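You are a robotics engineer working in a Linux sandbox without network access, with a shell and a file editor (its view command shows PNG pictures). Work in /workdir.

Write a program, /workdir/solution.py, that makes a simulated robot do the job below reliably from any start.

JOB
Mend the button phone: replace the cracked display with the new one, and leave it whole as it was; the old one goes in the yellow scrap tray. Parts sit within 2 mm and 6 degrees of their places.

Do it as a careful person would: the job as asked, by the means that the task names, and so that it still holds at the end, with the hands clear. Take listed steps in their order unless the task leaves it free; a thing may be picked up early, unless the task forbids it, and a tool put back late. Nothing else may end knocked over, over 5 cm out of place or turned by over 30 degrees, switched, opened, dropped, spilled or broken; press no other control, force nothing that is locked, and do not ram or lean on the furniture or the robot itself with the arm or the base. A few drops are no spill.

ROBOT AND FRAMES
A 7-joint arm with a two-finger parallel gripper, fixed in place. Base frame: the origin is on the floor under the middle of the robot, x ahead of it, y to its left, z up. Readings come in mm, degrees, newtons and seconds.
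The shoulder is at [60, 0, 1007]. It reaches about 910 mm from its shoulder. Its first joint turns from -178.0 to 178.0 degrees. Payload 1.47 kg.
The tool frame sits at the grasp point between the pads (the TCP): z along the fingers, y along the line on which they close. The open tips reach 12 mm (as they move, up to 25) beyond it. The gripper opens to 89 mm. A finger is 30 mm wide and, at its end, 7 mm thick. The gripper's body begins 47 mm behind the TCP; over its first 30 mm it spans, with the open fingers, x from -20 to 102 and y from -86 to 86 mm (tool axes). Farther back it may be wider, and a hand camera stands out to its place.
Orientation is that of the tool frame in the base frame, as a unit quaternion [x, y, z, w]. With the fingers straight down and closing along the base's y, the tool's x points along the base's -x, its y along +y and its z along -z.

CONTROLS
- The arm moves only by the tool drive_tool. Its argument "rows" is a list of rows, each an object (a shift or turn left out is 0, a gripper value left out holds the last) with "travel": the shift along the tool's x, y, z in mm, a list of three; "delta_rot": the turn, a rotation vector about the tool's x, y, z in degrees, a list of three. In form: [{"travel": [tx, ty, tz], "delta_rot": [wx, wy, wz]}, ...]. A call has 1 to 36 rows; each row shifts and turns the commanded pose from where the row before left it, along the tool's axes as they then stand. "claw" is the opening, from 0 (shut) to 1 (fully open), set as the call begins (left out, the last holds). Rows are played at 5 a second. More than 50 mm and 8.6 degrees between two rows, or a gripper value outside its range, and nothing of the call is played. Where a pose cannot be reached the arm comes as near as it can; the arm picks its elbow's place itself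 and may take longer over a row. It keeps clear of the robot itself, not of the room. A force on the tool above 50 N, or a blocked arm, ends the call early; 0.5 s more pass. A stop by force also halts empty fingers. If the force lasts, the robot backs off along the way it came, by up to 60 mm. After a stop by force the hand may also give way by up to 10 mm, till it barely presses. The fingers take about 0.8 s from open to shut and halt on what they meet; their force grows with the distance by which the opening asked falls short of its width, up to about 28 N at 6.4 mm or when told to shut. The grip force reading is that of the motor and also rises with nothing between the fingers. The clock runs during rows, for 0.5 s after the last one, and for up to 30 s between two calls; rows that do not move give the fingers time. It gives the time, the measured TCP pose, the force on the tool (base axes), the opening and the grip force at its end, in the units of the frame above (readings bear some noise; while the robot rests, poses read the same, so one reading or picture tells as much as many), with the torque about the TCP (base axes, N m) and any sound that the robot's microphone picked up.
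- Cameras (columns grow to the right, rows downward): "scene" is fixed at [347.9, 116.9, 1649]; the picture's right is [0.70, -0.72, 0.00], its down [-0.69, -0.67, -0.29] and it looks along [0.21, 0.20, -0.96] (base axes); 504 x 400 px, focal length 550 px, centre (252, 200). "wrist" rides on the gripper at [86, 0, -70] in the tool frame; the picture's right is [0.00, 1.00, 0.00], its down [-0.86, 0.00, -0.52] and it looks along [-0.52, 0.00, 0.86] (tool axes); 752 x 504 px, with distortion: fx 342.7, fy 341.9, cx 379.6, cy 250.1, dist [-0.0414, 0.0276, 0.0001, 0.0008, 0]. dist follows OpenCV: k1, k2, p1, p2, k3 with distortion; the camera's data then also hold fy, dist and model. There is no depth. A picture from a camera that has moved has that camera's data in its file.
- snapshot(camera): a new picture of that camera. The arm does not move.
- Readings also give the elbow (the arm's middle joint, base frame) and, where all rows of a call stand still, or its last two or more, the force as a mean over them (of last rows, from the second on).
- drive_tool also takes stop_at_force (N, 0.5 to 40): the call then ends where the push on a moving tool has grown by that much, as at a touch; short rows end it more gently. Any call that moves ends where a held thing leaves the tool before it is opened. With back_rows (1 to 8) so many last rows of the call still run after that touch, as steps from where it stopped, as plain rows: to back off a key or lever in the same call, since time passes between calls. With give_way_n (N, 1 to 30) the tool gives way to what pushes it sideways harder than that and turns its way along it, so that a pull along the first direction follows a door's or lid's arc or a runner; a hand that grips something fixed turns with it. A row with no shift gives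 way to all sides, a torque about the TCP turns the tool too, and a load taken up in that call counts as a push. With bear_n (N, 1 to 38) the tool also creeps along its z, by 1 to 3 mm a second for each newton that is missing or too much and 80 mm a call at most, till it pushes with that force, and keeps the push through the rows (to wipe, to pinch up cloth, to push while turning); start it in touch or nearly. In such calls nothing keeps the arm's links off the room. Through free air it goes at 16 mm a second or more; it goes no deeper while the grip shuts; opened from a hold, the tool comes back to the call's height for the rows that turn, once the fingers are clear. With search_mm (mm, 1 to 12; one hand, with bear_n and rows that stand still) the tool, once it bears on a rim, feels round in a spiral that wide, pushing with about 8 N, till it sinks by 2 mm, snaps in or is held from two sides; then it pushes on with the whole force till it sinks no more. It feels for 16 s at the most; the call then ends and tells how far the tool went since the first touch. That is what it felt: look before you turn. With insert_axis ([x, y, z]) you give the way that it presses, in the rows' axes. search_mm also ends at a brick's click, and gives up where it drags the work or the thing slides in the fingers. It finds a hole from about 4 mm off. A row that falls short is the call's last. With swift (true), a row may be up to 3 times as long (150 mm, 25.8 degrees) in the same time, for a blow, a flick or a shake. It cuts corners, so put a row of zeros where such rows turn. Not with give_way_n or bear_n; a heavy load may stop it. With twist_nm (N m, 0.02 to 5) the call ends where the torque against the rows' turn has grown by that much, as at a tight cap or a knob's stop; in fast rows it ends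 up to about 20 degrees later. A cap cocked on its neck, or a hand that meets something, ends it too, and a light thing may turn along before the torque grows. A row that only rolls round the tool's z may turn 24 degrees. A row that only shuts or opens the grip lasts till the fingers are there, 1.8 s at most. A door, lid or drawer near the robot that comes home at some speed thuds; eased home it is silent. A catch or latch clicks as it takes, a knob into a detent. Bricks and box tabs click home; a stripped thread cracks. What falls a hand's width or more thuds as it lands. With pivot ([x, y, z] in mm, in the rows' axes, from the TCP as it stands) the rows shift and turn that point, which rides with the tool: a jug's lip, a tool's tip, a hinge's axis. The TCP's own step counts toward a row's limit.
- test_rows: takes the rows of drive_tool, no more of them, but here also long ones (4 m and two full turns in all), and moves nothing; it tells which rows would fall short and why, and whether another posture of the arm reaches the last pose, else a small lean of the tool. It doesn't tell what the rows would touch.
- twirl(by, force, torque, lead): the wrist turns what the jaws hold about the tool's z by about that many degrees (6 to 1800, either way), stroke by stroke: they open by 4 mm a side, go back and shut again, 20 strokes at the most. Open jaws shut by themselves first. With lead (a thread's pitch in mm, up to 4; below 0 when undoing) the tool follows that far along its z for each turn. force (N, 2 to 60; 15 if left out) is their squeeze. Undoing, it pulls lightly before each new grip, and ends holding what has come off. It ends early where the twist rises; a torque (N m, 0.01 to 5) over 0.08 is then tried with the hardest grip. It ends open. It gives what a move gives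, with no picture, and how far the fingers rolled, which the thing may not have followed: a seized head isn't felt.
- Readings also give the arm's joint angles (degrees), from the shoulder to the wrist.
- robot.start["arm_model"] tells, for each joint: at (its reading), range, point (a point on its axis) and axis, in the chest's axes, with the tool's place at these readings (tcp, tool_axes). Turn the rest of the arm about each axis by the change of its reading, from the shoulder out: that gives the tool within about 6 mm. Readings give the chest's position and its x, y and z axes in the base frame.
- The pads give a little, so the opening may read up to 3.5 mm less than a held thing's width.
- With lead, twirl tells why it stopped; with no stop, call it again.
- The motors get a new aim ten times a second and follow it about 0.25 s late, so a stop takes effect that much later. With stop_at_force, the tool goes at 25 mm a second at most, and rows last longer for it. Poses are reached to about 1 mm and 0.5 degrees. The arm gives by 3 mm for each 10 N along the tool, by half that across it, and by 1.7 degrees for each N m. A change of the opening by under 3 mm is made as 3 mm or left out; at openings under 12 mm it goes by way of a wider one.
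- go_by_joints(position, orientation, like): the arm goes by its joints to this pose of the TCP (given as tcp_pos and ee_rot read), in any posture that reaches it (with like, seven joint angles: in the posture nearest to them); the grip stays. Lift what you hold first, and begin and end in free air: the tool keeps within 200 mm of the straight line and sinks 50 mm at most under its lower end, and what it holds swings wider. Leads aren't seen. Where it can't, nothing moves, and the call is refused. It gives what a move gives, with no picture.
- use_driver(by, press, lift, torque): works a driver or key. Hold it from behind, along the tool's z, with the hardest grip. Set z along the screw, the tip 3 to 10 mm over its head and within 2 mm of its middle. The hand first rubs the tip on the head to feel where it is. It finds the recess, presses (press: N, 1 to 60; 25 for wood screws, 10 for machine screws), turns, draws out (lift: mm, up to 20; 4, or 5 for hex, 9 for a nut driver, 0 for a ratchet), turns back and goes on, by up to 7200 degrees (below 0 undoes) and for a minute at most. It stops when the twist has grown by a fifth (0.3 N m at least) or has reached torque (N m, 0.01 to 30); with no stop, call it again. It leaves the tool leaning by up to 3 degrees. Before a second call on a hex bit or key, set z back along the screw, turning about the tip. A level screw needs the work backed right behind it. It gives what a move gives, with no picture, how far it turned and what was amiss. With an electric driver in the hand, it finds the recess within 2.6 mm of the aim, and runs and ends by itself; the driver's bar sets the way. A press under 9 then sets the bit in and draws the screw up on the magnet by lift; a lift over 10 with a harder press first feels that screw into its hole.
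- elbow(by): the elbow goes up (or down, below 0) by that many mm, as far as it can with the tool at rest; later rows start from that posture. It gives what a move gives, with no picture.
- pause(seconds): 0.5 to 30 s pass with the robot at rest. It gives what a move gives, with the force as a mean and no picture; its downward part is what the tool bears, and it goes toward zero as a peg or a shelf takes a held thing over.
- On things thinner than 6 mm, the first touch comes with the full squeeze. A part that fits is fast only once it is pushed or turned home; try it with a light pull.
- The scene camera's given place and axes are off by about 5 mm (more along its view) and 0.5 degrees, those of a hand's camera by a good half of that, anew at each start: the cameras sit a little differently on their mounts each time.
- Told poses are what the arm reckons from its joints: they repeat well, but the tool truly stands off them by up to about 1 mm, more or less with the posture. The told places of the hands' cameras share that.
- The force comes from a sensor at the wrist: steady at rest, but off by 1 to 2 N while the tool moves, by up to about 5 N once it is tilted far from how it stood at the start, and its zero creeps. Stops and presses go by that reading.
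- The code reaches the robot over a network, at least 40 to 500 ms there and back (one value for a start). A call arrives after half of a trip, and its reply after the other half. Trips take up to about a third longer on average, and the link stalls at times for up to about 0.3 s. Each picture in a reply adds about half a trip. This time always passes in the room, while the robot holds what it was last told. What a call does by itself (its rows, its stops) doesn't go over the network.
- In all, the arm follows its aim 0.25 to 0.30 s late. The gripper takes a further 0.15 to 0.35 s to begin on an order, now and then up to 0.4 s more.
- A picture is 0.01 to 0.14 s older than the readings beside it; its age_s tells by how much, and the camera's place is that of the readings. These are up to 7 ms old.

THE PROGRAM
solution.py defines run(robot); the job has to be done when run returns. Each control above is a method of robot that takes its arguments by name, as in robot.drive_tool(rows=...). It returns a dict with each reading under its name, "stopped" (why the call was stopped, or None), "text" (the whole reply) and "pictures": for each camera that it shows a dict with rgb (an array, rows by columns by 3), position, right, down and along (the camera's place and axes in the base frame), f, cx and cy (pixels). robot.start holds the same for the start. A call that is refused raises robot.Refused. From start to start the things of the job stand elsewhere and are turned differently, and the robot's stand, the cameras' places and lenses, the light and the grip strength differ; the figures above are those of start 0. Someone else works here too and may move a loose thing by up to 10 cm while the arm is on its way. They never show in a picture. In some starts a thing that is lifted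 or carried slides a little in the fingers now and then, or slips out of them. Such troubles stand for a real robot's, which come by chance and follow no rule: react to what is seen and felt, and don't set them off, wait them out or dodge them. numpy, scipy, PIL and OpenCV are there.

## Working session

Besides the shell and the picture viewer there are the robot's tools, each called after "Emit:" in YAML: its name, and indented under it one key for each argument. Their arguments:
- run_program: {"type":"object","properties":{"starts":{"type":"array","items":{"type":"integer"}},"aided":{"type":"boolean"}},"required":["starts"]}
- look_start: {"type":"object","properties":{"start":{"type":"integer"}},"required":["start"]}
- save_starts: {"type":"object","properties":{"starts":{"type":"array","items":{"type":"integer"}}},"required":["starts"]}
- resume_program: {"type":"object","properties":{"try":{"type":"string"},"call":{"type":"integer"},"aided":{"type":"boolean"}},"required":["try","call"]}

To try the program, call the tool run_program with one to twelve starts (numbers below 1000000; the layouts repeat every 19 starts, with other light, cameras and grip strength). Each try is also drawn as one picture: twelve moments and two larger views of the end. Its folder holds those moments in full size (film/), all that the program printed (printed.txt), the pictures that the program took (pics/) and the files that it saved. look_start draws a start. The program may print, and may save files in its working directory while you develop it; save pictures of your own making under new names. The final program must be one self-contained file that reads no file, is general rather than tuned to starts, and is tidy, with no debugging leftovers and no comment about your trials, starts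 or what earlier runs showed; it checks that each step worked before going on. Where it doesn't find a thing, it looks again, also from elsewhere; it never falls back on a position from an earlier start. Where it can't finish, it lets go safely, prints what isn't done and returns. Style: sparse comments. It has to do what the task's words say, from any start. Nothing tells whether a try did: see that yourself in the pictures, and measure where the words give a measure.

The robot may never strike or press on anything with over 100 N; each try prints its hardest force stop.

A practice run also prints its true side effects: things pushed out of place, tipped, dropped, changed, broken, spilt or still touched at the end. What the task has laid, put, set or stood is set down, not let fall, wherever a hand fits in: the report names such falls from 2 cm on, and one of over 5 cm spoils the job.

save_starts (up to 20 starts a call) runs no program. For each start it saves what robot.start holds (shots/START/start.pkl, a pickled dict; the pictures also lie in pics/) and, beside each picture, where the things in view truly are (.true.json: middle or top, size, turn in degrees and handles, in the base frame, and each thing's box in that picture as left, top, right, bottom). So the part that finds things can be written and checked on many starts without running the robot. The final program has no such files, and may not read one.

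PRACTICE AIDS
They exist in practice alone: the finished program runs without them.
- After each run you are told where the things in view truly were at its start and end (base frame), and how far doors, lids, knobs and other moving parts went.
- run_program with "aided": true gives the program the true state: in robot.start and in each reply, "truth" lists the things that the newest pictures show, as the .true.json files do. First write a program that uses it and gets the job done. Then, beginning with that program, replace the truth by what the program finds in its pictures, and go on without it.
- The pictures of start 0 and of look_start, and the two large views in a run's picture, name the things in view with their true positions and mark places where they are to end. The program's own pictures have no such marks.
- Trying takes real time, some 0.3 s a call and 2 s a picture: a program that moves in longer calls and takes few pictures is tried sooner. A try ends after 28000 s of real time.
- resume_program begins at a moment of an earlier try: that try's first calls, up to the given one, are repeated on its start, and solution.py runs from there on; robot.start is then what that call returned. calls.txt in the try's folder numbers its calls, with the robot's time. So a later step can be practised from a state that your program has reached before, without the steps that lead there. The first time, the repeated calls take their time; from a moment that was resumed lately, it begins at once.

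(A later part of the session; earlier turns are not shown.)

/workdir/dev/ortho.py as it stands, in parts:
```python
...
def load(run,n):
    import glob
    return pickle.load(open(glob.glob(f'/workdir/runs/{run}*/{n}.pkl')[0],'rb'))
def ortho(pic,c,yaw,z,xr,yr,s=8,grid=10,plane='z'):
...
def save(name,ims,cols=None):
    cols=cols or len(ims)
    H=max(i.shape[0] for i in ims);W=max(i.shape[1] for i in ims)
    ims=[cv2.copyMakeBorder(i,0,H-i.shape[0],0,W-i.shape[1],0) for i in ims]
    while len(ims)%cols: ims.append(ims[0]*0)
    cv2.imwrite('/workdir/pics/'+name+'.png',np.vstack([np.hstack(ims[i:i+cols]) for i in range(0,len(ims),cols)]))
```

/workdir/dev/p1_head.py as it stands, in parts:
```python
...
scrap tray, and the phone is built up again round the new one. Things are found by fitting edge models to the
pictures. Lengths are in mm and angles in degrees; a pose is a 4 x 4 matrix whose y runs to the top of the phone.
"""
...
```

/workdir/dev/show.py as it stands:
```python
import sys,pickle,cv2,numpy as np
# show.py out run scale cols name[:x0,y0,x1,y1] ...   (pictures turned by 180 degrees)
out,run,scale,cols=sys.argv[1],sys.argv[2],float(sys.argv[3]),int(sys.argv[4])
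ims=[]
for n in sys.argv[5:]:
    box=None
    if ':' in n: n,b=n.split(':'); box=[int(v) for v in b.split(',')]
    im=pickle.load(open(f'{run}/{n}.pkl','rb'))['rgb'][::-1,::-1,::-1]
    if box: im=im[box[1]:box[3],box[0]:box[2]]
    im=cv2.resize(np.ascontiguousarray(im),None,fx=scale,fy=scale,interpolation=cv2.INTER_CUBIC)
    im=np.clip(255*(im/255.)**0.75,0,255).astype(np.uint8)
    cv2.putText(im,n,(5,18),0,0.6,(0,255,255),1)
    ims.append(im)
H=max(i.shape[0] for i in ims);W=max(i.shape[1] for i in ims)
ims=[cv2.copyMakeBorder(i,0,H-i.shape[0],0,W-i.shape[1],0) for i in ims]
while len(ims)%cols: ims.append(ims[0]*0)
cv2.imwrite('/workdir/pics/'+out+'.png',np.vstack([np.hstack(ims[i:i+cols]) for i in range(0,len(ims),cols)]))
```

```bash
cd /workdir && cat dev/ba.py dev/e2.py dev/e4.py dev/e5.py; ls runs/003_start0 runs/004_start0 runs/006_start0 runs/007_start0; cat runs/006_start0/printed.txt | cut -c1-220
```

```text
from ortho import *
from scipy.spatial.transform import Rotation as Rot
from scipy.optimize import least_squares
from scipy import ndimage as ni
C=np.array([564.3,309.7,0]);Y=-45
def corr(pic,x):
    A=np.array([pic['right'],pic['down'],pic['along']]).T
    q=dict(pic);q['position']=pic['position']+A@x[:3];B=A@Rot.from_rotvec(np.radians(x[3:6])).as_matrix()
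    q['right'],q['down'],q['along']=B.T
    return q
def patch(pic,p,r,s=10):
    X,Yy=np.meshgrid(np.arange(-r,r+.01,1/s),np.arange(-r,r+.01,1/s))
    L=np.stack([X+p[0],Yy+p[1],X*0+p[2]],-1)
    uv=project(pic,L@rz(Y).T+C).astype(np.float32)
    if uv.min()<0 or uv[...,0].max()>751 or uv[...,1].max()>503: return None,None
    return cv2.remap(pic['rgb'].astype(np.float32),uv[...,0],uv[...,1],cv2.INTER_LINEAR),L
if __name__=='__main__':
    names=['b1','b2','d1','d2','d3','e1','e2','e3','bheld','dlift','blift','dpre']
    pics=[load('006',n) for n in names]
    pts=np.array([[x,y,766.] for x in(-10,0,10) for y in(-13.5,-22,-29.5,-37.5,-45)])
    x=np.r_[0,0,5.,0,0,0]
    for it in range(4):
        obs=[]
        for i,pic in enumerate(pics):
            q=corr(pic,x)
            for j,p in enumerate(pts):
                im,L=patch(q,p,6 if it==0 else 4)
                if im is None: continue
                f=(im[...,0]-im[...,1]);lo,hi=np.percentile(f,[20,93])
                if hi-lo<20: continue
                lab,n=ni.label(f>(lo+hi)/2);k=np.argmax(np.bincount(lab.ravel())[1:])+1;m=lab==k
                if m[0].any() or m[-1].any() or m[:,0].any() or m[:,-1].any() or m.sum()<1000: continue
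                obs.append((i,j,project(q,L[m].mean(0)@rz(Y).T+C),np.sqrt(m.sum()/np.pi)/10))
        def f(v):
            P=np.c_[v[6:36].reshape(-1,2),np.full(15,765.8)]@rz(Y).T+C;e=v[36:].reshape(-1,6)
            qs=[corr(p,v[:6]+e[i]) for i,p in enumerate(pics)]
            return np.r_[np.concatenate([(project(qs[i],P[j])-uv)/.1 for i,j,uv,_ in obs]),(e/[.15,.15,.15,.03,.03,.03]).ravel(),v[:6]/[4,4,8,.5,.5,.5]]
        r=least_squares(f,np.r_[x,pts[:,:2].ravel(),np.zeros(6*len(pics))],loss='soft_l1');x=r.x[:6];pts[:,:2]=r.x[6:36].reshape(-1,2)
        print(len(obs),np.round(x,2),np.std(r.fun[:2*len(obs)])*.1,np.median([o[3] for o in obs]),np.sqrt(np.diag(np.linalg.inv(r.jac.T@r.jac)))[:6].round(2))
    print(pts.round(2));print(r.x[36:].reshape(-1,6).round(2))
    np.save('x0.npy',x)
def run(robot):
    a = Arm(robot)
    c = np.array(a.T['front cover']['centre']); yaw = a.T['front cover']['yaw']
    P = lambda x, y, z: c * [1, 1, 0] + rz(yaw) @ [x, y, z]
    R = tool(yaw)
    a.upd(robot.go_by_joints(position=P(0, -30, 930).tolist(), orientation=Rot.from_matrix(R).as_quat().tolist(), like=[60, 35, -36, 96, 30, 60, 150]))
    a.say('joints')
    for w in (88.9, 49, 34, 0):
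        a.grip(w)
        a.move(P(-90, -110, 775), R)
        a.move(P(-90, -110, 745), R, step=1.0, stop_at_force=3, tag=f'touch {w} {740+tip(w):.1f}')
        a.upd(robot.pause(seconds=0.5)); a.say('pause')
        a.move(P(-90, -110, 790), R)
    a.move(P(-90, -110, 840), R)
    a.grip(62)
    a.move(P(0, 0, 840), R)
    for i in range(3): a.move(P(0, 0, 810), R, still=i)
    g = P(0, 0, 764 + tip(49))
    a.move(g, R, step=5)
    a.move(g, R)
    a.snap('pre')
    a.grip(40)
    a.snap('held')
    for i in range(10):
        a.upd(robot.drive_tool(rows=[{'travel': [0, 0, -1.0]}])); a.say('pull')
    a.move(P(0, 0, 840), R, step=10)
    a.snap('lifted')
    a.move(P(-90, -125, 840), R)
    a.snap('carried')
    a.move(P(-90, -125, 772), R)
    a.move(P(-90, -125, 755), R, step=1, stop_at_force=3)
    a.grip(62)
    a.move(P(-90, -125, 840), R)
    a.grip(89)
    def look(cam, pitch, name, dy=0):
        R = tool(yaw + dy, pitch)
        d = a.move(cam - R @ [86, 0, -70], R, tag=name)
        a.snap(name)
    look(P(0, -60, 900), 0, 'ph0')
    look(P(0, -60, 862), 0, 'ph1')
    look(P(0, -20, 862), 0, 'ph2')
    look(P(0, -120, 862), 0, 'ph3')
    look(P(-70, 0, 900), 0, 'ph4a', 60)
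    look(P(60, 0, 862), 0, 'ph4', 90)
    look(P(110, 0, 825), -25, 'ph5', 90)
    look(P(110, 0, 900), 0, 'ph6', 90)
    for t in a.T.values(): print(t)
def run(robot):
    a = Arm(robot)
    c = np.array([564.3, 309.7, 0]); yaw = -45
    P = lambda x, y, z: c * [1, 1, 0] + rz(yaw) @ [x, y, z]
    R = tool(yaw)
    M = lambda x, y, z: np.array([663, 162, 0]) + rz(-58) @ [x, y, z]
    RM = tool(-58)
    def tr(*names):
        a.snap('tmp')
        for n in names: print('   ', a.T.get(n))
    def look(cam, pitch, name, dy=0):
        R = tool(yaw + dy, pitch)
        d = a.move(cam - R @ [86, 0, -70], R, tag=name)
        a.snap(name)
    def down(g, R):
        a.move(g + [0, 0, 20], R); a.move(g + [0, 0, 12], R, step=3)
        e = g + [0, 0, 12] - a.p
        a.move(g - e * 0.4, R, step=3, stop_at_force=4)
    def pull(n):
        for i in range(n):
            a.upd(robot.drive_tool(rows=[{'travel': [0, 0, -1.1]}])); a.say('pull')
            if a.d['ft_force'][2] < -14: raise SystemExit
    a.grip(48)
    down(P(0, -28.5, 767.5 + tip(40)), R)
    a.snap('kpre'); a.grip(36.5); a.snap('kheld'); pull(5)
    a.move(P(0, -28.5, 815), R, step=10); a.snap('klift')
    tr('keypad', 'display bezel')
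    a.move(M(-37.5, -57, 815), RM)
    a.move(M(-37.5, -57, 782), RM); a.snap('kover')
    a.move(M(-37.5, -57, 770), RM, step=1, stop_at_force=2)
    a.grip(50); a.move(M(-37.5, -57, 815), RM); a.snap('kput'); tr('keypad')
    a.grip(89)
    look(P(0, -60, 862), 0, 'b1')
    look(P(110, 10, 825), -25, 'b2', 90)
    a.move(P(0, 20.5, 830), R)
    a.grip(44)
    down(P(0, 20.5, 770 + tip(44)), R)
    a.move(a.p - [0, 0, 8], step=1, stop_at_force=2, tag=f'touch, tip {tip(44):.1f}')
    a.move(a.p + [0, 0, 1.5])
    a.snap('bpre'); a.grip(33.5); a.snap('bheld'); pull(6)
    a.move(P(0, 20.5, 815), R, step=10); a.snap('blift')
    tr('earpiece', 'display bezel', 'cracked display')
    a.move(M(37.5, 48, 815), RM)
    a.move(M(37.5, 48, 782), RM); a.snap('bover')
    a.move(M(37.5, 48, 768), RM, step=1, stop_at_force=2)
    a.grip(48); a.snap('brel'); a.move(M(37.5, 48, 815), RM); a.snap('bput'); tr('earpiece', 'display bezel')
    a.grip(89)
    look(P(0, -60, 862), 0, 'd1')
    look(P(110, 10, 825), -25, 'd2', 90)
    look(P(0, 20, 862), 0, 'd3', 90)
    a.move(P(0, 20.5, 830), R)
    a.grip(42)
    down(P(0, 20.5, 770 + tip(42)), R)
    a.move(a.p - [0, 0, 8], step=1, stop_at_force=2, tag=f'touch, tip {tip(42):.1f}')
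    a.move(a.p + [0, 0, 1.2])
    a.snap('dpre'); a.grip(30.5); a.snap('dheld'); pull(6)
    a.move(P(0, 20.5, 815), R, step=10); a.snap('dlift')
    tr('cracked display')
    a.move(P(-160, 0, 815), R)
    a.move(P(-160, 0, 776), R)
    a.move(P(-160, 0, 762), R, step=1, stop_at_force=2)
    a.grip(44); a.move(P(-160, 0, 815), R); a.snap('dput'); tr('cracked display')
    a.grip(89)
    look(P(0, -60, 862), 0, 'e1')
    look(P(110, 10, 825), -25, 'e2', 90)
    look(P(0, 20, 862), 0, 'e3', 90)
    a.move(P(0, 20.5, 830), R)
def run(robot):
    a = Arm(robot)
    c = np.array([564.3, 309.7, 0]); yaw = -45
    P = lambda x, y, z: c * [1, 1, 0] + rz(yaw) @ [x, y, z]
    R = tool(yaw)
    a.move(P(0, 0, 810), R, step=3, still=5)
    p0 = a.p.copy(); R0 = a.R.copy(); cmd = np.zeros(3)
    rng = np.random.default_rng(0)
    def go(t, n, still=0, smooth=True, rot=0, **kw):
        nonlocal cmd
        u = np.linspace(0, 1, n + 1); s = np.diff(u * u * (3 - 2 * u) if smooth else u)
        a.upd(robot.drive_tool(rows=[{'travel': (np.array(t) * k).tolist(), 'delta_rot': [0, 0, rot * k]} for k in s] + [{'travel': [0, 0, 0]}] * still, **kw))
        cmd = cmd + t
        return np.round(R0.T @ (a.p - p0) - cmd, 2).tolist()
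    for name, d, n, st, sm in (('30 in 8 smooth', 30, 8, 0, 1), ('10 in 8 smooth', 10, 8, 0, 1), ('10 in 3', 10, 3, 3, 0), ('3 in 10', 3, 10, 0, 0), ('3 in 3', 3, 3, 0, 0), ('1.2 in 1', 1.2, 1, 0, 0)):
        print(name)
        for i in range(4):
            lat = rng.uniform(-.5, .5, 2)
            print('  ', lat.round(2), go([*lat, -d], n, st, sm), go([0, 0, 0], 4), '|', go([0, 0, d], n, st, sm), go([0, 0, 0], 4))
    print('guarded')
    for i in range(5):
        lat = rng.uniform(-.5, .5, 2)
        print('  ', lat.round(2), go([*lat, -3], 2), go([0, 0, 3], 8, 0, 0, stop_at_force=3))
    print('long')
    for i in range(3):
        print('  ', go([0, 150, 0], 10), go([0, 0, 0], 4), go([0, -150, 0], 10), go([0, 0, 0], 4))
    print('rot')
    tot = 0
    for r, d in ((.2, 0), (.2, 0), (.2, 0), (.2, 0), (-.2, 1.2), (-.2, -1.2), (-.2, 1.2), (-.2, -1.2), (.3, 1.2), (-.3, -1.2), (1, 0), (-.8, 0), (1, 0), (-1.2, 0)):
        tot += r; e = go([0, 0, d], 1, rot=r); pic = a.snap('t')
        print('  ', round(tot, 2), d, e, round(np.degrees(np.arctan2(pic['right'][1], pic['right'][0])) - 135, 3), a.d['joint angles'] if 'joint angles' in a.d else '')
    a.move(P(-90, -10, 850), R, step=20)
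    a.move(P(130, -10, 850), R, step=20, still=3)
    for w in (89, 75, 62, 48, 30, 15):
        a.grip(w, 3); w = a.d['grip_width']; pic = a.snap('t'); pic['w'] = w; pickle.dump(pic, open(f'f{round(w)}.pkl', 'wb'))
runs/003_start0:
calls.txt
film
film.png
leaf0.pkl
leaf1.pkl
leaf2.pkl
leaf3.pkl
leaf4.pkl
mat0.pkl
mat1.pkl
mat2.pkl
ph0.pkl
ph1.pkl
ph2.pkl
ph3.pkl
ph4.pkl
ph4a.pkl
ph5.pkl
ph6.pkl
pics
printed.txt
solution.py

runs/004_start0:
calls.txt
carried.pkl
film
film.png
held.pkl
lifted.pkl
ph0.pkl
ph1.pkl
ph2.pkl
ph3.pkl
ph4.pkl
ph4a.pkl
ph5.pkl
ph6.pkl
pics
pre.pkl
printed.txt
solution.py

runs/006_start0:
b1.pkl
b2.pkl
bheld.pkl
blift.pkl
bover.pkl
bpre.pkl
bput.pkl
brel.pkl
calls.txt
d1.pkl
d2.pkl
d3.pkl
dheld.pkl
dlift.pkl
dpre.pkl
dput.pkl
e1.pkl
e2.pkl
e3.pkl
film
film.png
kheld.pkl
klift.pkl
kover.pkl
kpre.pkl
kput.pkl
pics
printed.txt
solution.py
tmp.pkl

runs/007_start0:
calls.txt
f15.pkl
f30.pkl
f48.pkl
f62.pkl
f75.pkl
f89.pkl
film
film.png
pics
printed.txt
solution.py
t.pkl
grip 48 t 73.7 [582.5, 328.6, 830.4] F [0.0, -0.1, -0.1] M [0.01, 0.02, 0.0] w 48.1 0.1 None [59, 42, -35, 88, 27, 59, 151] ['mean force: [0.04, -0.1, -0.07]']
 err [-0.3 -0.   0.1] t 74.8 [543.8, 289.5, 811.4] F [0.1, -0.2, 0.0] M [0.04, 0.04, 0.0] w 48.1 0.2 None [63, 35, -37, 104, 27, 50, 148] []
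 err [-0.  -0.1 -0.2] t 76.0 [544.1, 289.4, 803.1] F [0.0, -0.1, -0.1] M [0.01, 0.01, 0.0] w 48.1 0.1 None [63, 36, -36, 104, 27, 50, 148] []
 err [ 0.3 -0.1  0.3] t 77.5 [544.4, 289.4, 791.5] F [0.2, -0.2, 0.2] M [0.02, 0.04, 0.0] w 48.1 0.1 None [62, 37, -36, 104, 28, 48, 148] []
grip 36.5 t 78.8 [544.4, 289.4, 791.6] F [0.1, -0.1, 0.2] M [0.01, 0.02, 0.0] w 39.9 10.8 None [62, 37, -36, 104, 28, 48, 148] ['mean force: [0.16, -0.14, 0.24]']
pull t 80.0 [544.4, 289.2, 792.6] F [0.4, -0.2, 0.0] M [0.03, 0.06, 0.0] w 39.9 10.8 None [62, 37, -36, 104, 28, 48, 148] []
pull t 80.8 [544.3, 289.4, 793.8] F [0.1, -0.2, -0.2] M [0.02, 0.01, 0.0] w 39.9 10.9 None [62, 36, -36, 104, 28, 48, 148] []
pull t 81.7 [544.2, 289.4, 794.7] F [0.2, -0.2, -0.1] M [0.03, 0.03, -0.01] w 39.9 10.6 None [62, 36, -36, 104, 28, 48, 148] []
pull t 82.5 [544.2, 289.4, 795.8] F [0.2, -0.4, -0.1] M [0.06, 0.03, -0.01] w 39.9 11.3 None [62, 36, -36, 104, 28, 48, 148] []
pull t 83.3 [544.3, 289.4, 796.8] F [0.2, -0.5, 0.0] M [0.07, 0.05, -0.01] w 39.9 10.9 None [62, 36, -36, 104, 28, 49, 148] []
 err [-0.3 -0.2  0.2] t 84.4 [543.8, 289.3, 815.2] F [0.2, -0.2, -0.1] M [0.03, 0.04, -0.01] w 39.9 11.1 None [63, 34, -37, 104, 26, 51, 149] []
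    {'name': 'keypad', 'centre': [546.0, 291.0, 794.0], 'size': [40.0, 53.0, 10.0], 'yaw': -45.0, 'tilt': 0, 'foot_top_z': [789.0, 799.0]}
    {'name': 'display bezel', 'centre': [582.0, 327.0, 769.0], 'size': [37.0, 56.0, 5.0], 'yaw': -45.0, 'tilt': 0, 'foot_top_z': [766.0, 771.0]}
 err [0.7 0.6 0.5] t 86.1 [595.5, 164.2, 815.5] F [-0.4, -0.1, -0.5] M [0.03, -0.04, -0.01] w 39.9 11.3 None [54, 36, -42, 105, 30, 52, 145] []
 err [ 0.5 -0.9 -0.5] t 86.9 [595.3, 162.7, 781.5] F [0.6, -0.2, -0.7] M [0.01, 0.1, -0.02] w 39.9 10.5 None [52, 39, -40, 105, 32, 48, 144] []
 err [-0.9 -0.1  6.6] t 89.1 [593.9, 163.5, 776.6] F [-0.1, -0.3, 0.2] M [0.06, 0.04, 0.0] w 39.9 11.5 stopped in row 7: the force on the tool changed by as much as was asked; the commanded pose now lies on the row's lin
grip 50 t 90.6 [593.9, 163.5, 776.5] F [0.2, -0.3, -0.1] M [0.05, 0.03, 0.0] w 50.4 0.2 None [52, 39, -39, 106, 33, 47, 144] ['mean force: [0.11, -0.34, -0.04]']
 err [0.7 0.3 0.5] t 91.5 [595.5, 163.9, 815.5] F [0.2, 0.0, -0.3] M [-0.01, 0.02, 0.0] w 50.4 0.1 None [53, 35, -42, 105, 30, 51, 146] []
    {'name': 'keypad', 'centre': [597.0, 165.0, 756.0], 'size': [40.0, 53.0, 10.0], 'yaw': -58.0, 'tilt': 0, 'foot_top_z': [751.0, 761.0]}
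grip 89 t 93.3 [595.1, 163.8, 815.3] F [0.3, -0.1, -0.1] M [0.02, 0.04, -0.01] w 88.8 0.1 None [53, 35, -42, 105, 30, 51, 146] ['mean force: [0.23, -0.13, -0.02]']
b1 err [-0.6  0.4 -0.1] t 94.9 [582.1, 328.5, 791.9] F [0.1, 0.0, -0.2] M [0.0, 0.03, -0.01] w 88.8 0.0 None [58, 45, -34, 89, 29, 55, 150] []
b2 err [ 1.2 -1.  -0.4] t 98.1 [574.3, 314.0, 797.5] F [-0.1, 0.1, -0.6] M [0.0, -0.01, -0.01] w 88.8 0.0 None [30, 44, -9, 82, 32, 67, 52] []
 err [-0.2  0.9  0.1] t 101.3 [578.6, 325.1, 830.1] F [0.0, 0.1, -0.3] M [-0.02, 0.01, 0.0] w 88.8 0.0 None [58, 41, -34, 89, 25, 58, 152] []
grip 44 t 103.1 [578.9, 325.0, 830.3] F [0.0, -0.1, -0.3] M [0.01, 0.0, -0.01] w 44.1 0.1 None [58, 41, -34, 89, 25, 58, 152] ['mean force: [0.06, -0.03, -0.24]']
 err [-0.4  0.1  0.6] t 103.9 [578.4, 324.3, 814.0] F [-0.1, -0.6, -0.3] M [0.08, 0.0, -0.01] w 44.1 0.1 None [58, 42, -33, 90, 26, 56, 152] []
 err [ 0.   0.  -1.1] t 105.2 [578.8, 324.2, 804.3] F [0.2, -0.1, 0.1] M [0.02, 0.03, -0.01] w 44.1 0.1 None [57, 43, -32, 90, 26, 55, 151] []
 err [-0.3  0.2  0.6] t 106.6 [578.5, 324.4, 793.6] F [0.0, -0.4, -0.1] M [0.05, 0.01, -0.01] w 44.1 0.1 None [57, 44, -32, 91, 27, 53, 151] []
touch, tip 23.4 err [ 0.4 -0.1  3.6] t 108.5 [578.9, 324.3, 789.2] F [0.1, -0.1, 0.3] M [0.02, 0.06, -0.01] w 44.1 0.0 stopped in row 7: the force on the tool changed by as much as was asked; the commanded pose now lies 
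 err [ 0.1 -0.1  0.3] t 109.3 [579.0, 324.2, 791.0] F [-0.1, 0.0, -0.1] M [-0.01, -0.01, 0.01] w 44.1 0.2 None [57, 44, -32, 91, 27, 53, 151] []
grip 33.5 t 111.3 [579.1, 324.2, 791.1] F [0.0, 0.0, -0.2] M [-0.01, 0.0, 0.0] w 36.8 11.0 None [57, 44, -32, 91, 27, 53, 151] ['mean force: [0.03, -0.06, -0.17]']
pull t 112.3 [579.0, 324.1, 791.8] F [-0.1, -0.1, -0.4] M [0.01, 0.0, 0.0] w 36.8 11.0 None [57, 44, -32, 91, 27, 53, 151] []
pull t 113.1 [579.2, 324.2, 793.1] F [-0.1, -0.3, -0.5] M [0.03, -0.01, 0.0] w 36.8 11.3 None [57, 44, -32, 91, 27, 53, 151] []
pull t 113.9 [579.2, 324.1, 794.1] F [0.0, -0.3, -0.3] M [0.04, 0.0, 0.0] w 36.8 11.1 None [57, 44, -32, 91, 27, 53, 151] []
pull t 114.8 [579.2, 324.2, 795.1] F [0.0, -0.3, -0.4] M [0.05, 0.02, 0.0] w 36.8 11.1 None [57, 43, -32, 91, 27, 53, 151] []
pull t 115.6 [579.0, 324.1, 796.3] F [0.1, -0.1, -0.4] M [0.02, 0.03, -0.01] w 36.8 10.8 None [57, 43, -32, 91, 27, 53, 151] []
pull t 116.5 [579.1, 324.4, 797.2] F [0.2, -0.2, -0.5] M [0.03, 0.05, -0.01] w 36.8 11.1 None [57, 43, -32, 91, 27, 53, 151] []
 err [-0.4  0.  -0.1] t 117.5 [578.4, 324.2, 814.9] F [-0.2, 0.0, -0.2] M [-0.01, -0.02, -0.01] w 36.8 11.1 None [57, 42, -33, 90, 26, 56, 152] []
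    {'name': 'earpiece', 'centre': [598.0, 343.0, 795.0], 'size': [14.0, 7.0, 3.0], 'yaw': -45.0, 'tilt': 1, 'foot_top_z': [793.0, 797.0]}
    {'name': 'display bezel', 'centre': [582.0, 327.0, 792.0], 'size': [37.0, 56.0, 5.0], 'yaw': -45.0, 'tilt': 1, 'foot_top_z': [790.0, 795.0]}
    {'name': 'cracked display', 'centre': [579.0, 324.0, 768.0], 'size': [34.0, 44.0, 3.0], 'yaw': -45.0, 'tilt': 0, 'foot_top_z': [766.0, 769.0]}
 err [ 0.1 -0.5 -0.9] t 119.7 [723.7, 155.1, 814.1] F [0.5, -0.4, -0.4] M [0.05, 0.07, 0.0] w 36.8 11.0 None [31, 57, -33, 63, 30, 68, 148] []
 err [0.9 1.2 2.2] t 121.3 [724.5, 156.8, 784.2] F [-0.2, -0.4, -0.4] M [0.06, -0.03, 0.0] w 36.8 10.5 None [31, 60, -32, 63, 30, 65, 148] []
 err [-0.4  0.5  6.8] t 124.2 [723.2, 156.1, 774.8] F [0.0, -0.3, -0.2] M [0.05, 0.0, -0.01] w 36.8 10.9 stopped in row 11: the force on the tool changed by as much as was asked; the commanded pose now lies on the row's 
grip 48 t 126.2 [722.7, 155.3, 773.7] F [0.3, -0.1, -0.1] M [0.02, 0.05, -0.01] w 48.3 0.1 None [32, 60, -32, 64, 30, 63, 148] ['mean force: [-0.01, -0.36, -0.24]']
 err [0.8 0.9 1. ] t 127.3 [724.4, 156.5, 816.0] F [-0.1, -0.1, 0.0] M [0.03, -0.01, -0.01] w 48.3 0.1 None [31, 57, -32, 62, 29, 68, 148] []
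    {'name': 'earpiece', 'centre': [745.0, 170.0, 756.0], 'size': [14.0, 7.0, 3.0], 'yaw': -58.0, 'tilt': 9, 'foot_top_z': [754.0, 758.0]}
    {'name': 'display bezel', 'centre': [727.0, 158.0, 749.0], 'size': [37.0, 56.0, 5.0], 'yaw': -58.0, 'tilt': 9, 'foot_top_z': [743.0, 756.0]}
grip 89 t 129.0 [723.7, 155.5, 814.9] F [0.1, -0.2, -0.3] M [0.04, 0.02, -0.01] w 88.4 0.1 None [31, 57, -32, 62, 29, 68, 148] ['mean force: [0.07, -0.18, -0.32]']
d1 err [ 1.  -0.7  1.6] t 130.7 [583.7, 327.4, 793.6] F [0.3, -0.7, 0.1] M [0.09, 0.03, 0.0] w 88.4 0.0 None [56, 44, -30, 89, 26, 53, 152] []
d2 err [-0.5  0.2 -0.7] t 133.9 [572.6, 315.2, 797.2] F [0.5, -0.3, -0.3] M [0.03, 0.07, -0.01] w 88.4 0.1 None [26, 44, -3, 82, 28, 67, 54] []
d3 err [ 0.3  1.2 -0.5] t 135.6 [517.9, 385.9, 791.5] F [0.2, -0.1, -0.3] M [0.03, 0.04, 0.0] w 88.4 0.1 None [52, 38, -14, 95, 12, 49, 78] []
 err [ 0.3 -0.6  0.3] t 138.8 [579.1, 323.6, 830.3] F [-0.2, -0.5, -0.3] M [0.07, -0.02, -0.01] w 88.4 0.0 None [57, 40, -32, 89, 24, 58, 153] []
grip 42 t 140.4 [579.1, 323.6, 830.6] F [0.0, -0.4, -0.2] M [0.07, 0.02, -0.01] w 42.0 0.1 None [57, 40, -32, 89, 24, 57, 153] ['mean force: [-0.01, -0.44, -0.22]']
 err [ 0.   0.5 -0. ] t 141.3 [578.8, 324.7, 813.6] F [0.6, -0.3, 0.4] M [0.06, 0.1, 0.0] w 42.0 0.1 None [57, 42, -31, 90, 24, 56, 153] []
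 err [-0.8  0.1 -0.7] t 142.5 [578.0, 324.3, 804.9] F [-0.1, -0.2, 0.0] M [0.03, 0.0, 0.0] w 42.0 0.1 None [56, 42, -31, 90, 25, 55, 152] []
 err [ 0.4 -0.3  0.1] t 143.9 [578.9, 323.9, 793.4] F [0.1, -0.3, -0.1] M [0.03, 0.02, -0.01] w 42.0 0.0 None [56, 43, -30, 91, 26, 53, 152] []
touch, tip 23.6 err [0.2 0.1 4.5] t 145.7 [579.1, 324.0, 789.9] F [0.1, -0.5, 0.1] M [0.08, 0.03, -0.01] w 42.0 0.7 stopped in row 6: the force on the tool changed by as much as was asked; the commanded pose now lies on 
 err [-0.2  0.  -0.4] t 146.6 [578.9, 324.0, 790.7] F [0.1, -0.5, -0.1] M [0.07, 0.01, 0.0] w 42.0 0.1 None [56, 43, -30, 91, 26, 52, 152] []
grip 30.5 t 147.8 [578.7, 324.5, 791.0] F [0.4, -0.6, -0.1] M [0.1, 0.05, -0.01] w 34.0 12.6 None [56, 43, -30, 91, 26, 52, 152] ['mean force: [0.24, -0.49, 0.08]']
pull t 148.7 [578.9, 324.1, 792.0] F [0.3, -0.6, -0.1] M [0.08, 0.06, -0.01] w 34.0 13.1 None [56, 43, -30, 91, 26, 52, 152] []
pull t 149.6 [579.0, 324.1, 793.1] F [0.3, -0.2, -0.1] M [0.03, 0.05, -0.01] w 34.0 13.5 None [56, 43, -30, 91, 26, 53, 152] []
pull t 150.4 [578.7, 324.2, 794.2] F [0.4, -0.4, -0.2] M [0.04, 0.05, 0.0] w 34.0 13.3 None [56, 43, -30, 91, 26, 53, 152] []
pull t 151.2 [578.7, 324.1, 795.1] F [0.5, -0.3, -0.2] M [0.04, 0.08, 0.0] w 34.0 13.0 None [56, 43, -30, 91, 26, 53, 152] []
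pull t 152.1 [579.0, 324.1, 796.3] F [0.3, -0.3, 0.0] M [0.04, 0.06, 0.0] w 34.0 13.4 None [56, 43, -30, 91, 26, 53, 152] []
pull t 152.9 [579.0, 324.0, 797.3] F [0.2, -0.2, -0.2] M [0.03, 0.05, 0.0] w 34.0 12.8 None [56, 43, -30, 91, 26, 53, 152] []
 err [ 0.2 -0.2  0.3] t 154.0 [579.0, 324.0, 815.3] F [0.4, -0.4, -0.5] M [0.07, 0.06, -0.01] w 34.0 12.8 None [56, 41, -31, 90, 24, 56, 152] []
    {'name': 'cracked display', 'centre': [579.0, 324.0, 792.0], 'size': [34.0, 44.0, 3.0], 'yaw': -45.0, 'tilt': 0, 'foot_top_z': [790.0, 794.0]}
 err [-0.3  0.9  0.2] t 155.8 [450.9, 423.7, 815.2] F [0.3, -0.2, -0.3] M [0.04, 0.06, -0.01] w 34.0 12.5 None [73, 34, -30, 101, 22, 51, 168] []
 err [ 0.3 -0.4 -0.6] t 156.8 [451.5, 422.4, 775.4] F [0.2, -0.3, -0.2] M [0.05, 0.03, -0.01] w 34.0 13.3 None [72, 38, -28, 102, 24, 46, 167] []
 err [ 0.3 -0.3  7.1] t 159.4 [451.5, 422.5, 769.1] F [0.4, -0.4, 0.4] M [0.07, 0.06, -0.01] w 34.0 13.4 stopped in row 10: the force on the tool changed by as much as was asked; the commanded pose now lies on the row's 
grip 44 t 160.7 [451.5, 422.4, 769.1] F [0.3, -0.4, 0.0] M [0.06, 0.06, 0.0] w 44.3 0.0 None [72, 39, -28, 102, 24, 46, 166] ['mean force: [0.4, -0.34, 0.09]']
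 err [-0.1 -0.1 -0.4] t 161.7 [451.1, 422.7, 814.6] F [0.4, 0.0, -0.5] M [0.01, 0.07, 0.0] w 44.3 0.0 None [73, 34, -30, 101, 22, 50, 169] []
    {'name': 'cracked display', 'centre': [452.0, 422.0, 746.0], 'size': [34.0, 44.0, 3.0], 'yaw': -45.0, 'tilt': 0, 'foot_top_z': [744.0, 747.0]}
grip 89 t 163.6 [451.1, 422.9, 814.5] F [0.4, -0.4, -0.4] M [0.04, 0.07, -0.01] w 88.4 0.0 None [73, 34, -30, 101, 22, 50, 169] ['mean force: [0.46, -0.42, -0.35]']
e1 err [-0.4 -0.6 -1.1] t 165.2 [582.3, 327.5, 790.9] F [0.4, -0.5, -0.7] M [0.04, 0.06, -0.01] w 88.4 0.0 None [54, 44, -29, 89, 25, 54, 152] []
e2 err [0.1 0.3 1. ] t 168.5 [573.2, 315.3, 798.9] F [0.3, -0.1, -0.1] M [0.01, 0.03, 0.0] w 88.4 0.0 None [25, 44, -2, 83, 27, 66, 54] []
e3 err [-0.2  0.4  0.4] t 170.2 [517.4, 385.1, 792.4] F [0.5, 0.1, -0.2] M [0.01, 0.1, 0.01] w 88.4 0.0 None [50, 37, -11, 96, 9, 48, 79] []
 err [ 0.2 -0.2 -0.8] t 173.4 [579.0, 324.0, 829.2] F [0.6, -0.4, -0.4] M [0.06, 0.08, 0.0] w 88.4 0.1 None [56, 40, -31, 89, 23, 58, 153] []
```

```bash
cd /workdir && python3 dev/show.py a runs/006_start0 0.66 3 kheld kover kput bheld bover bput dpre dlift dput
```

```text
(no output)
```

View /workdir/pics/a.png

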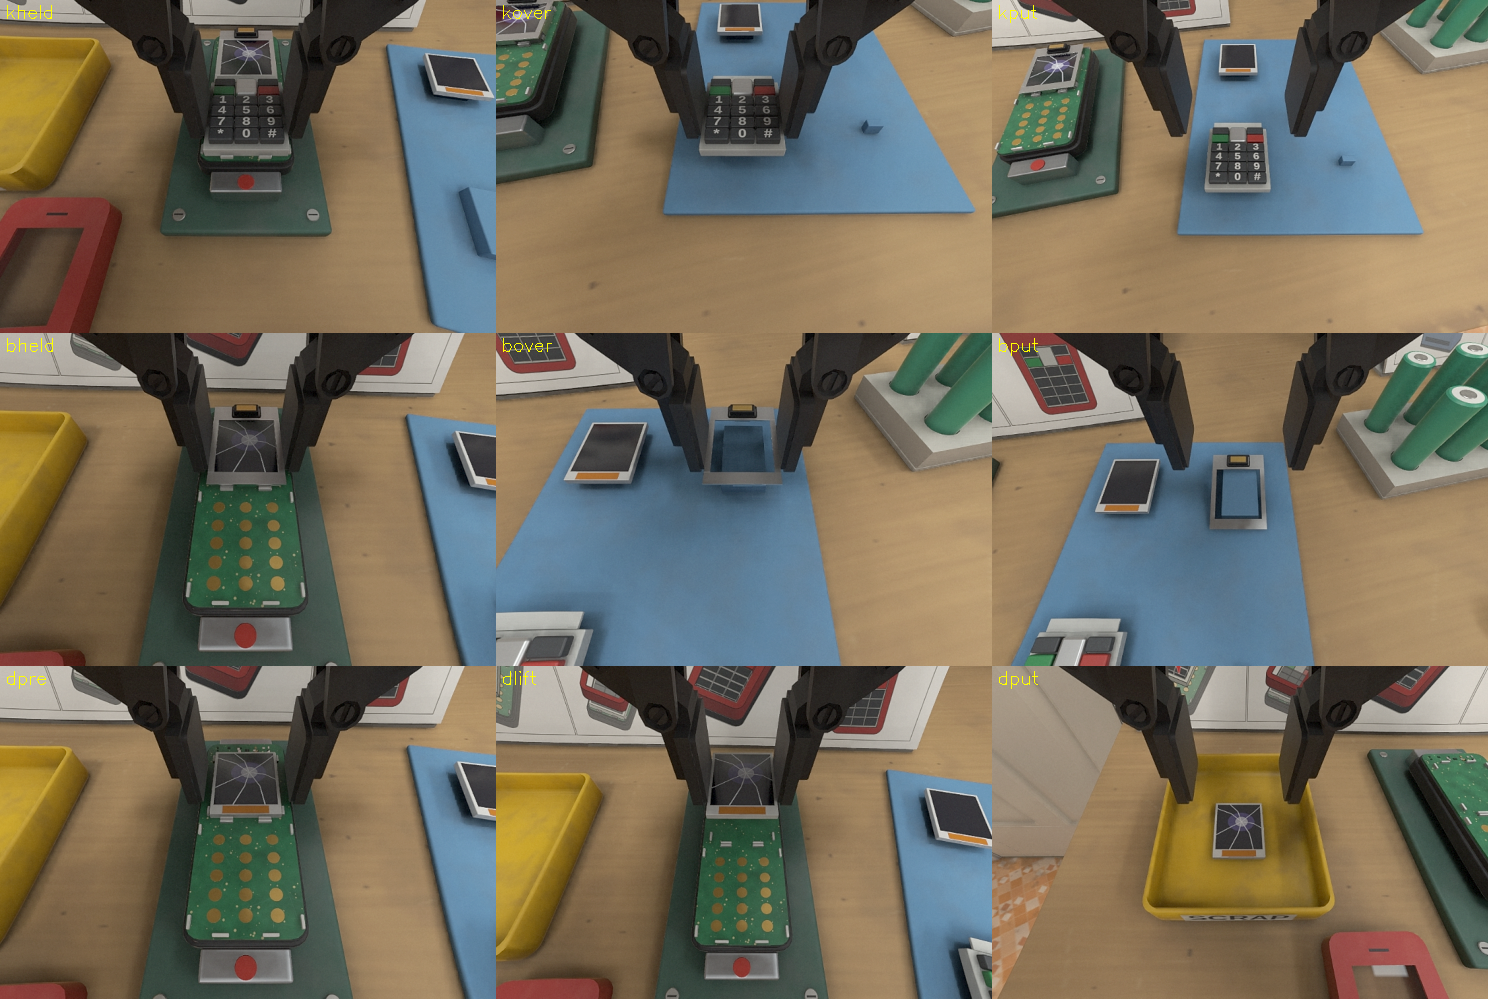

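View /workdir/start0/pics/000_scene.png

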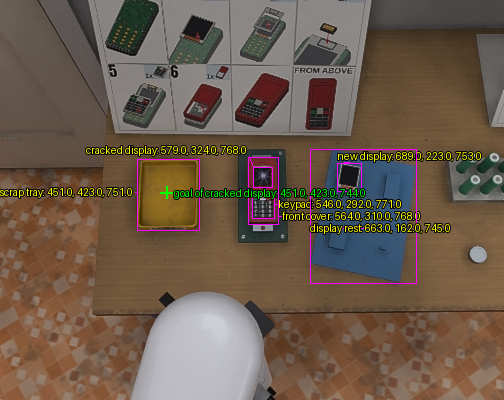

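```bash
cd /workdir/dev && cat > lay.py <<'EOF'
from ortho import *
import json,glob
ims=[]
for s in range(19):
    d=pickle.load(open(f'/workdir/shots/{s}/start.pkl','rb'))
    T={}
    for f in glob.glob(f'/workdir/shots/{s}/**/*.true.json',recursive=True)+glob.glob(f'/workdir/shots/{s+19}/**/*.true.json',recursive=True):
        j=json.load(open(f))
        for t in (j['things'] if isinstance(j,dict) else j): T[t['name']]=t
    c=T['front cover']['centre']
    im=ortho(d['pictures']['scene'],c,-45,740,(-300,320),(-230,130),.6,0)
    cv2.putText(im,f'{s} {c[0]:.0f},{c[1]:.0f}',(3,14),0,.5,(0,255,255));ims.append(im)
save('a',ims,4)
EOF
python3 lay.py
```

```text
(no output)
```

View /workdir/pics/a.png

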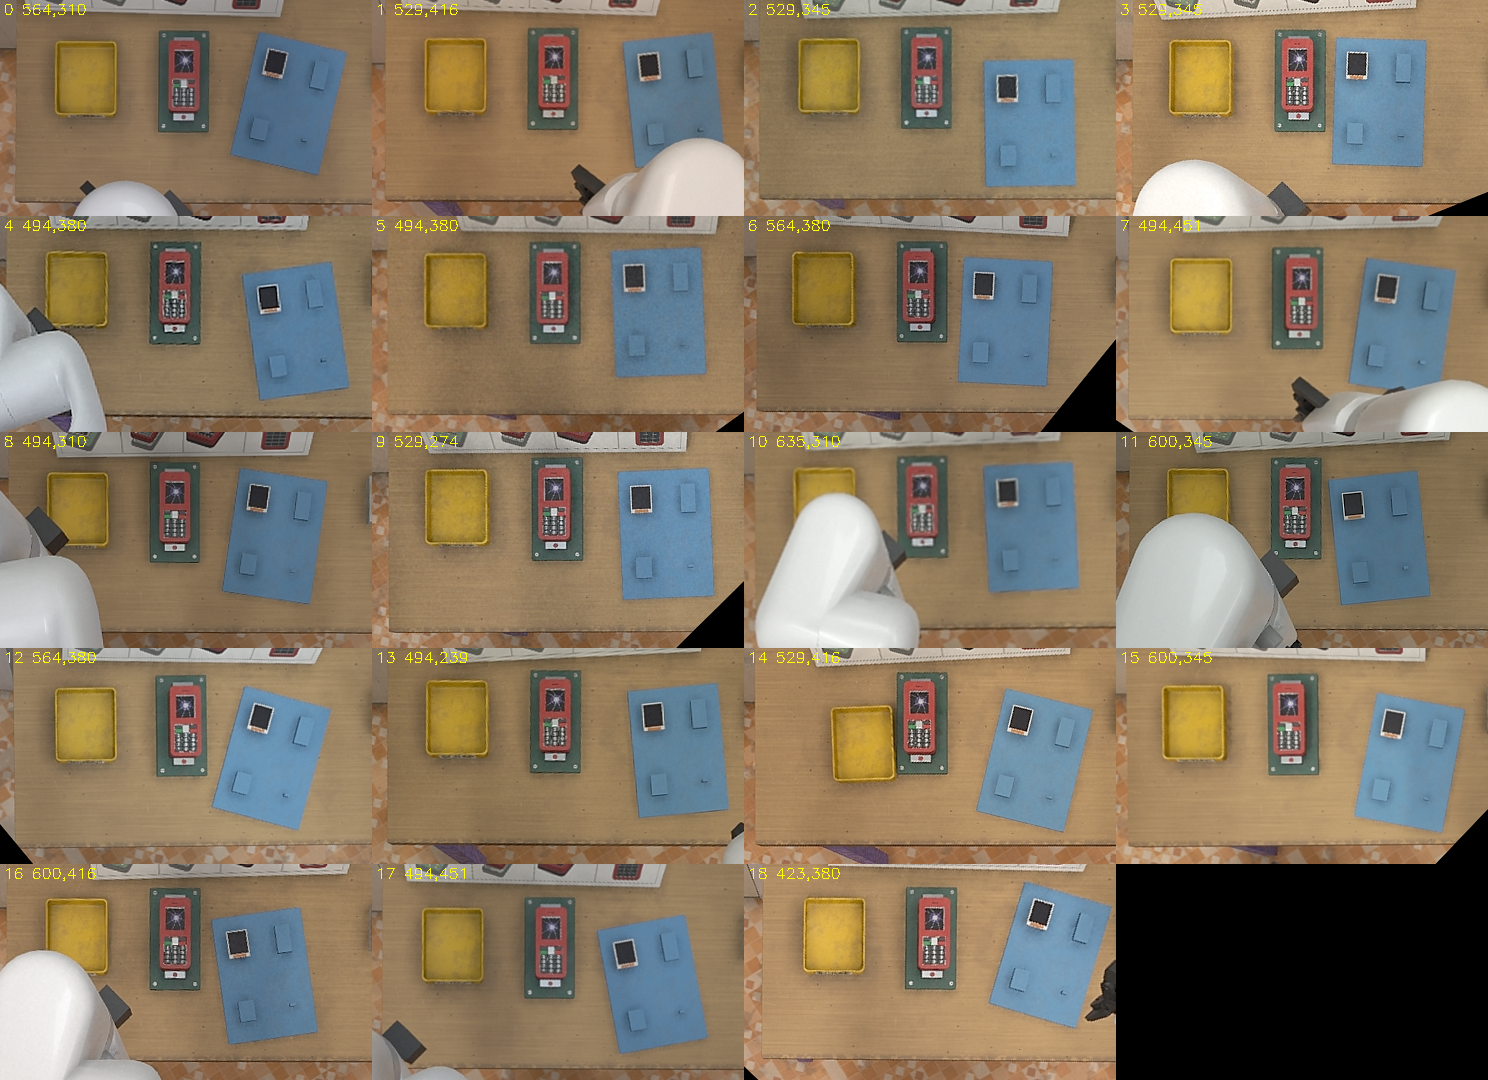

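```bash
cd /workdir && python3 dev/show.py a runs/007_start0 2.0 2 f89:0,0,380,250 f62:120,0,500,250 f30:190,0,570,250 f15:190,0,570,250
```

```text
(no output)
```

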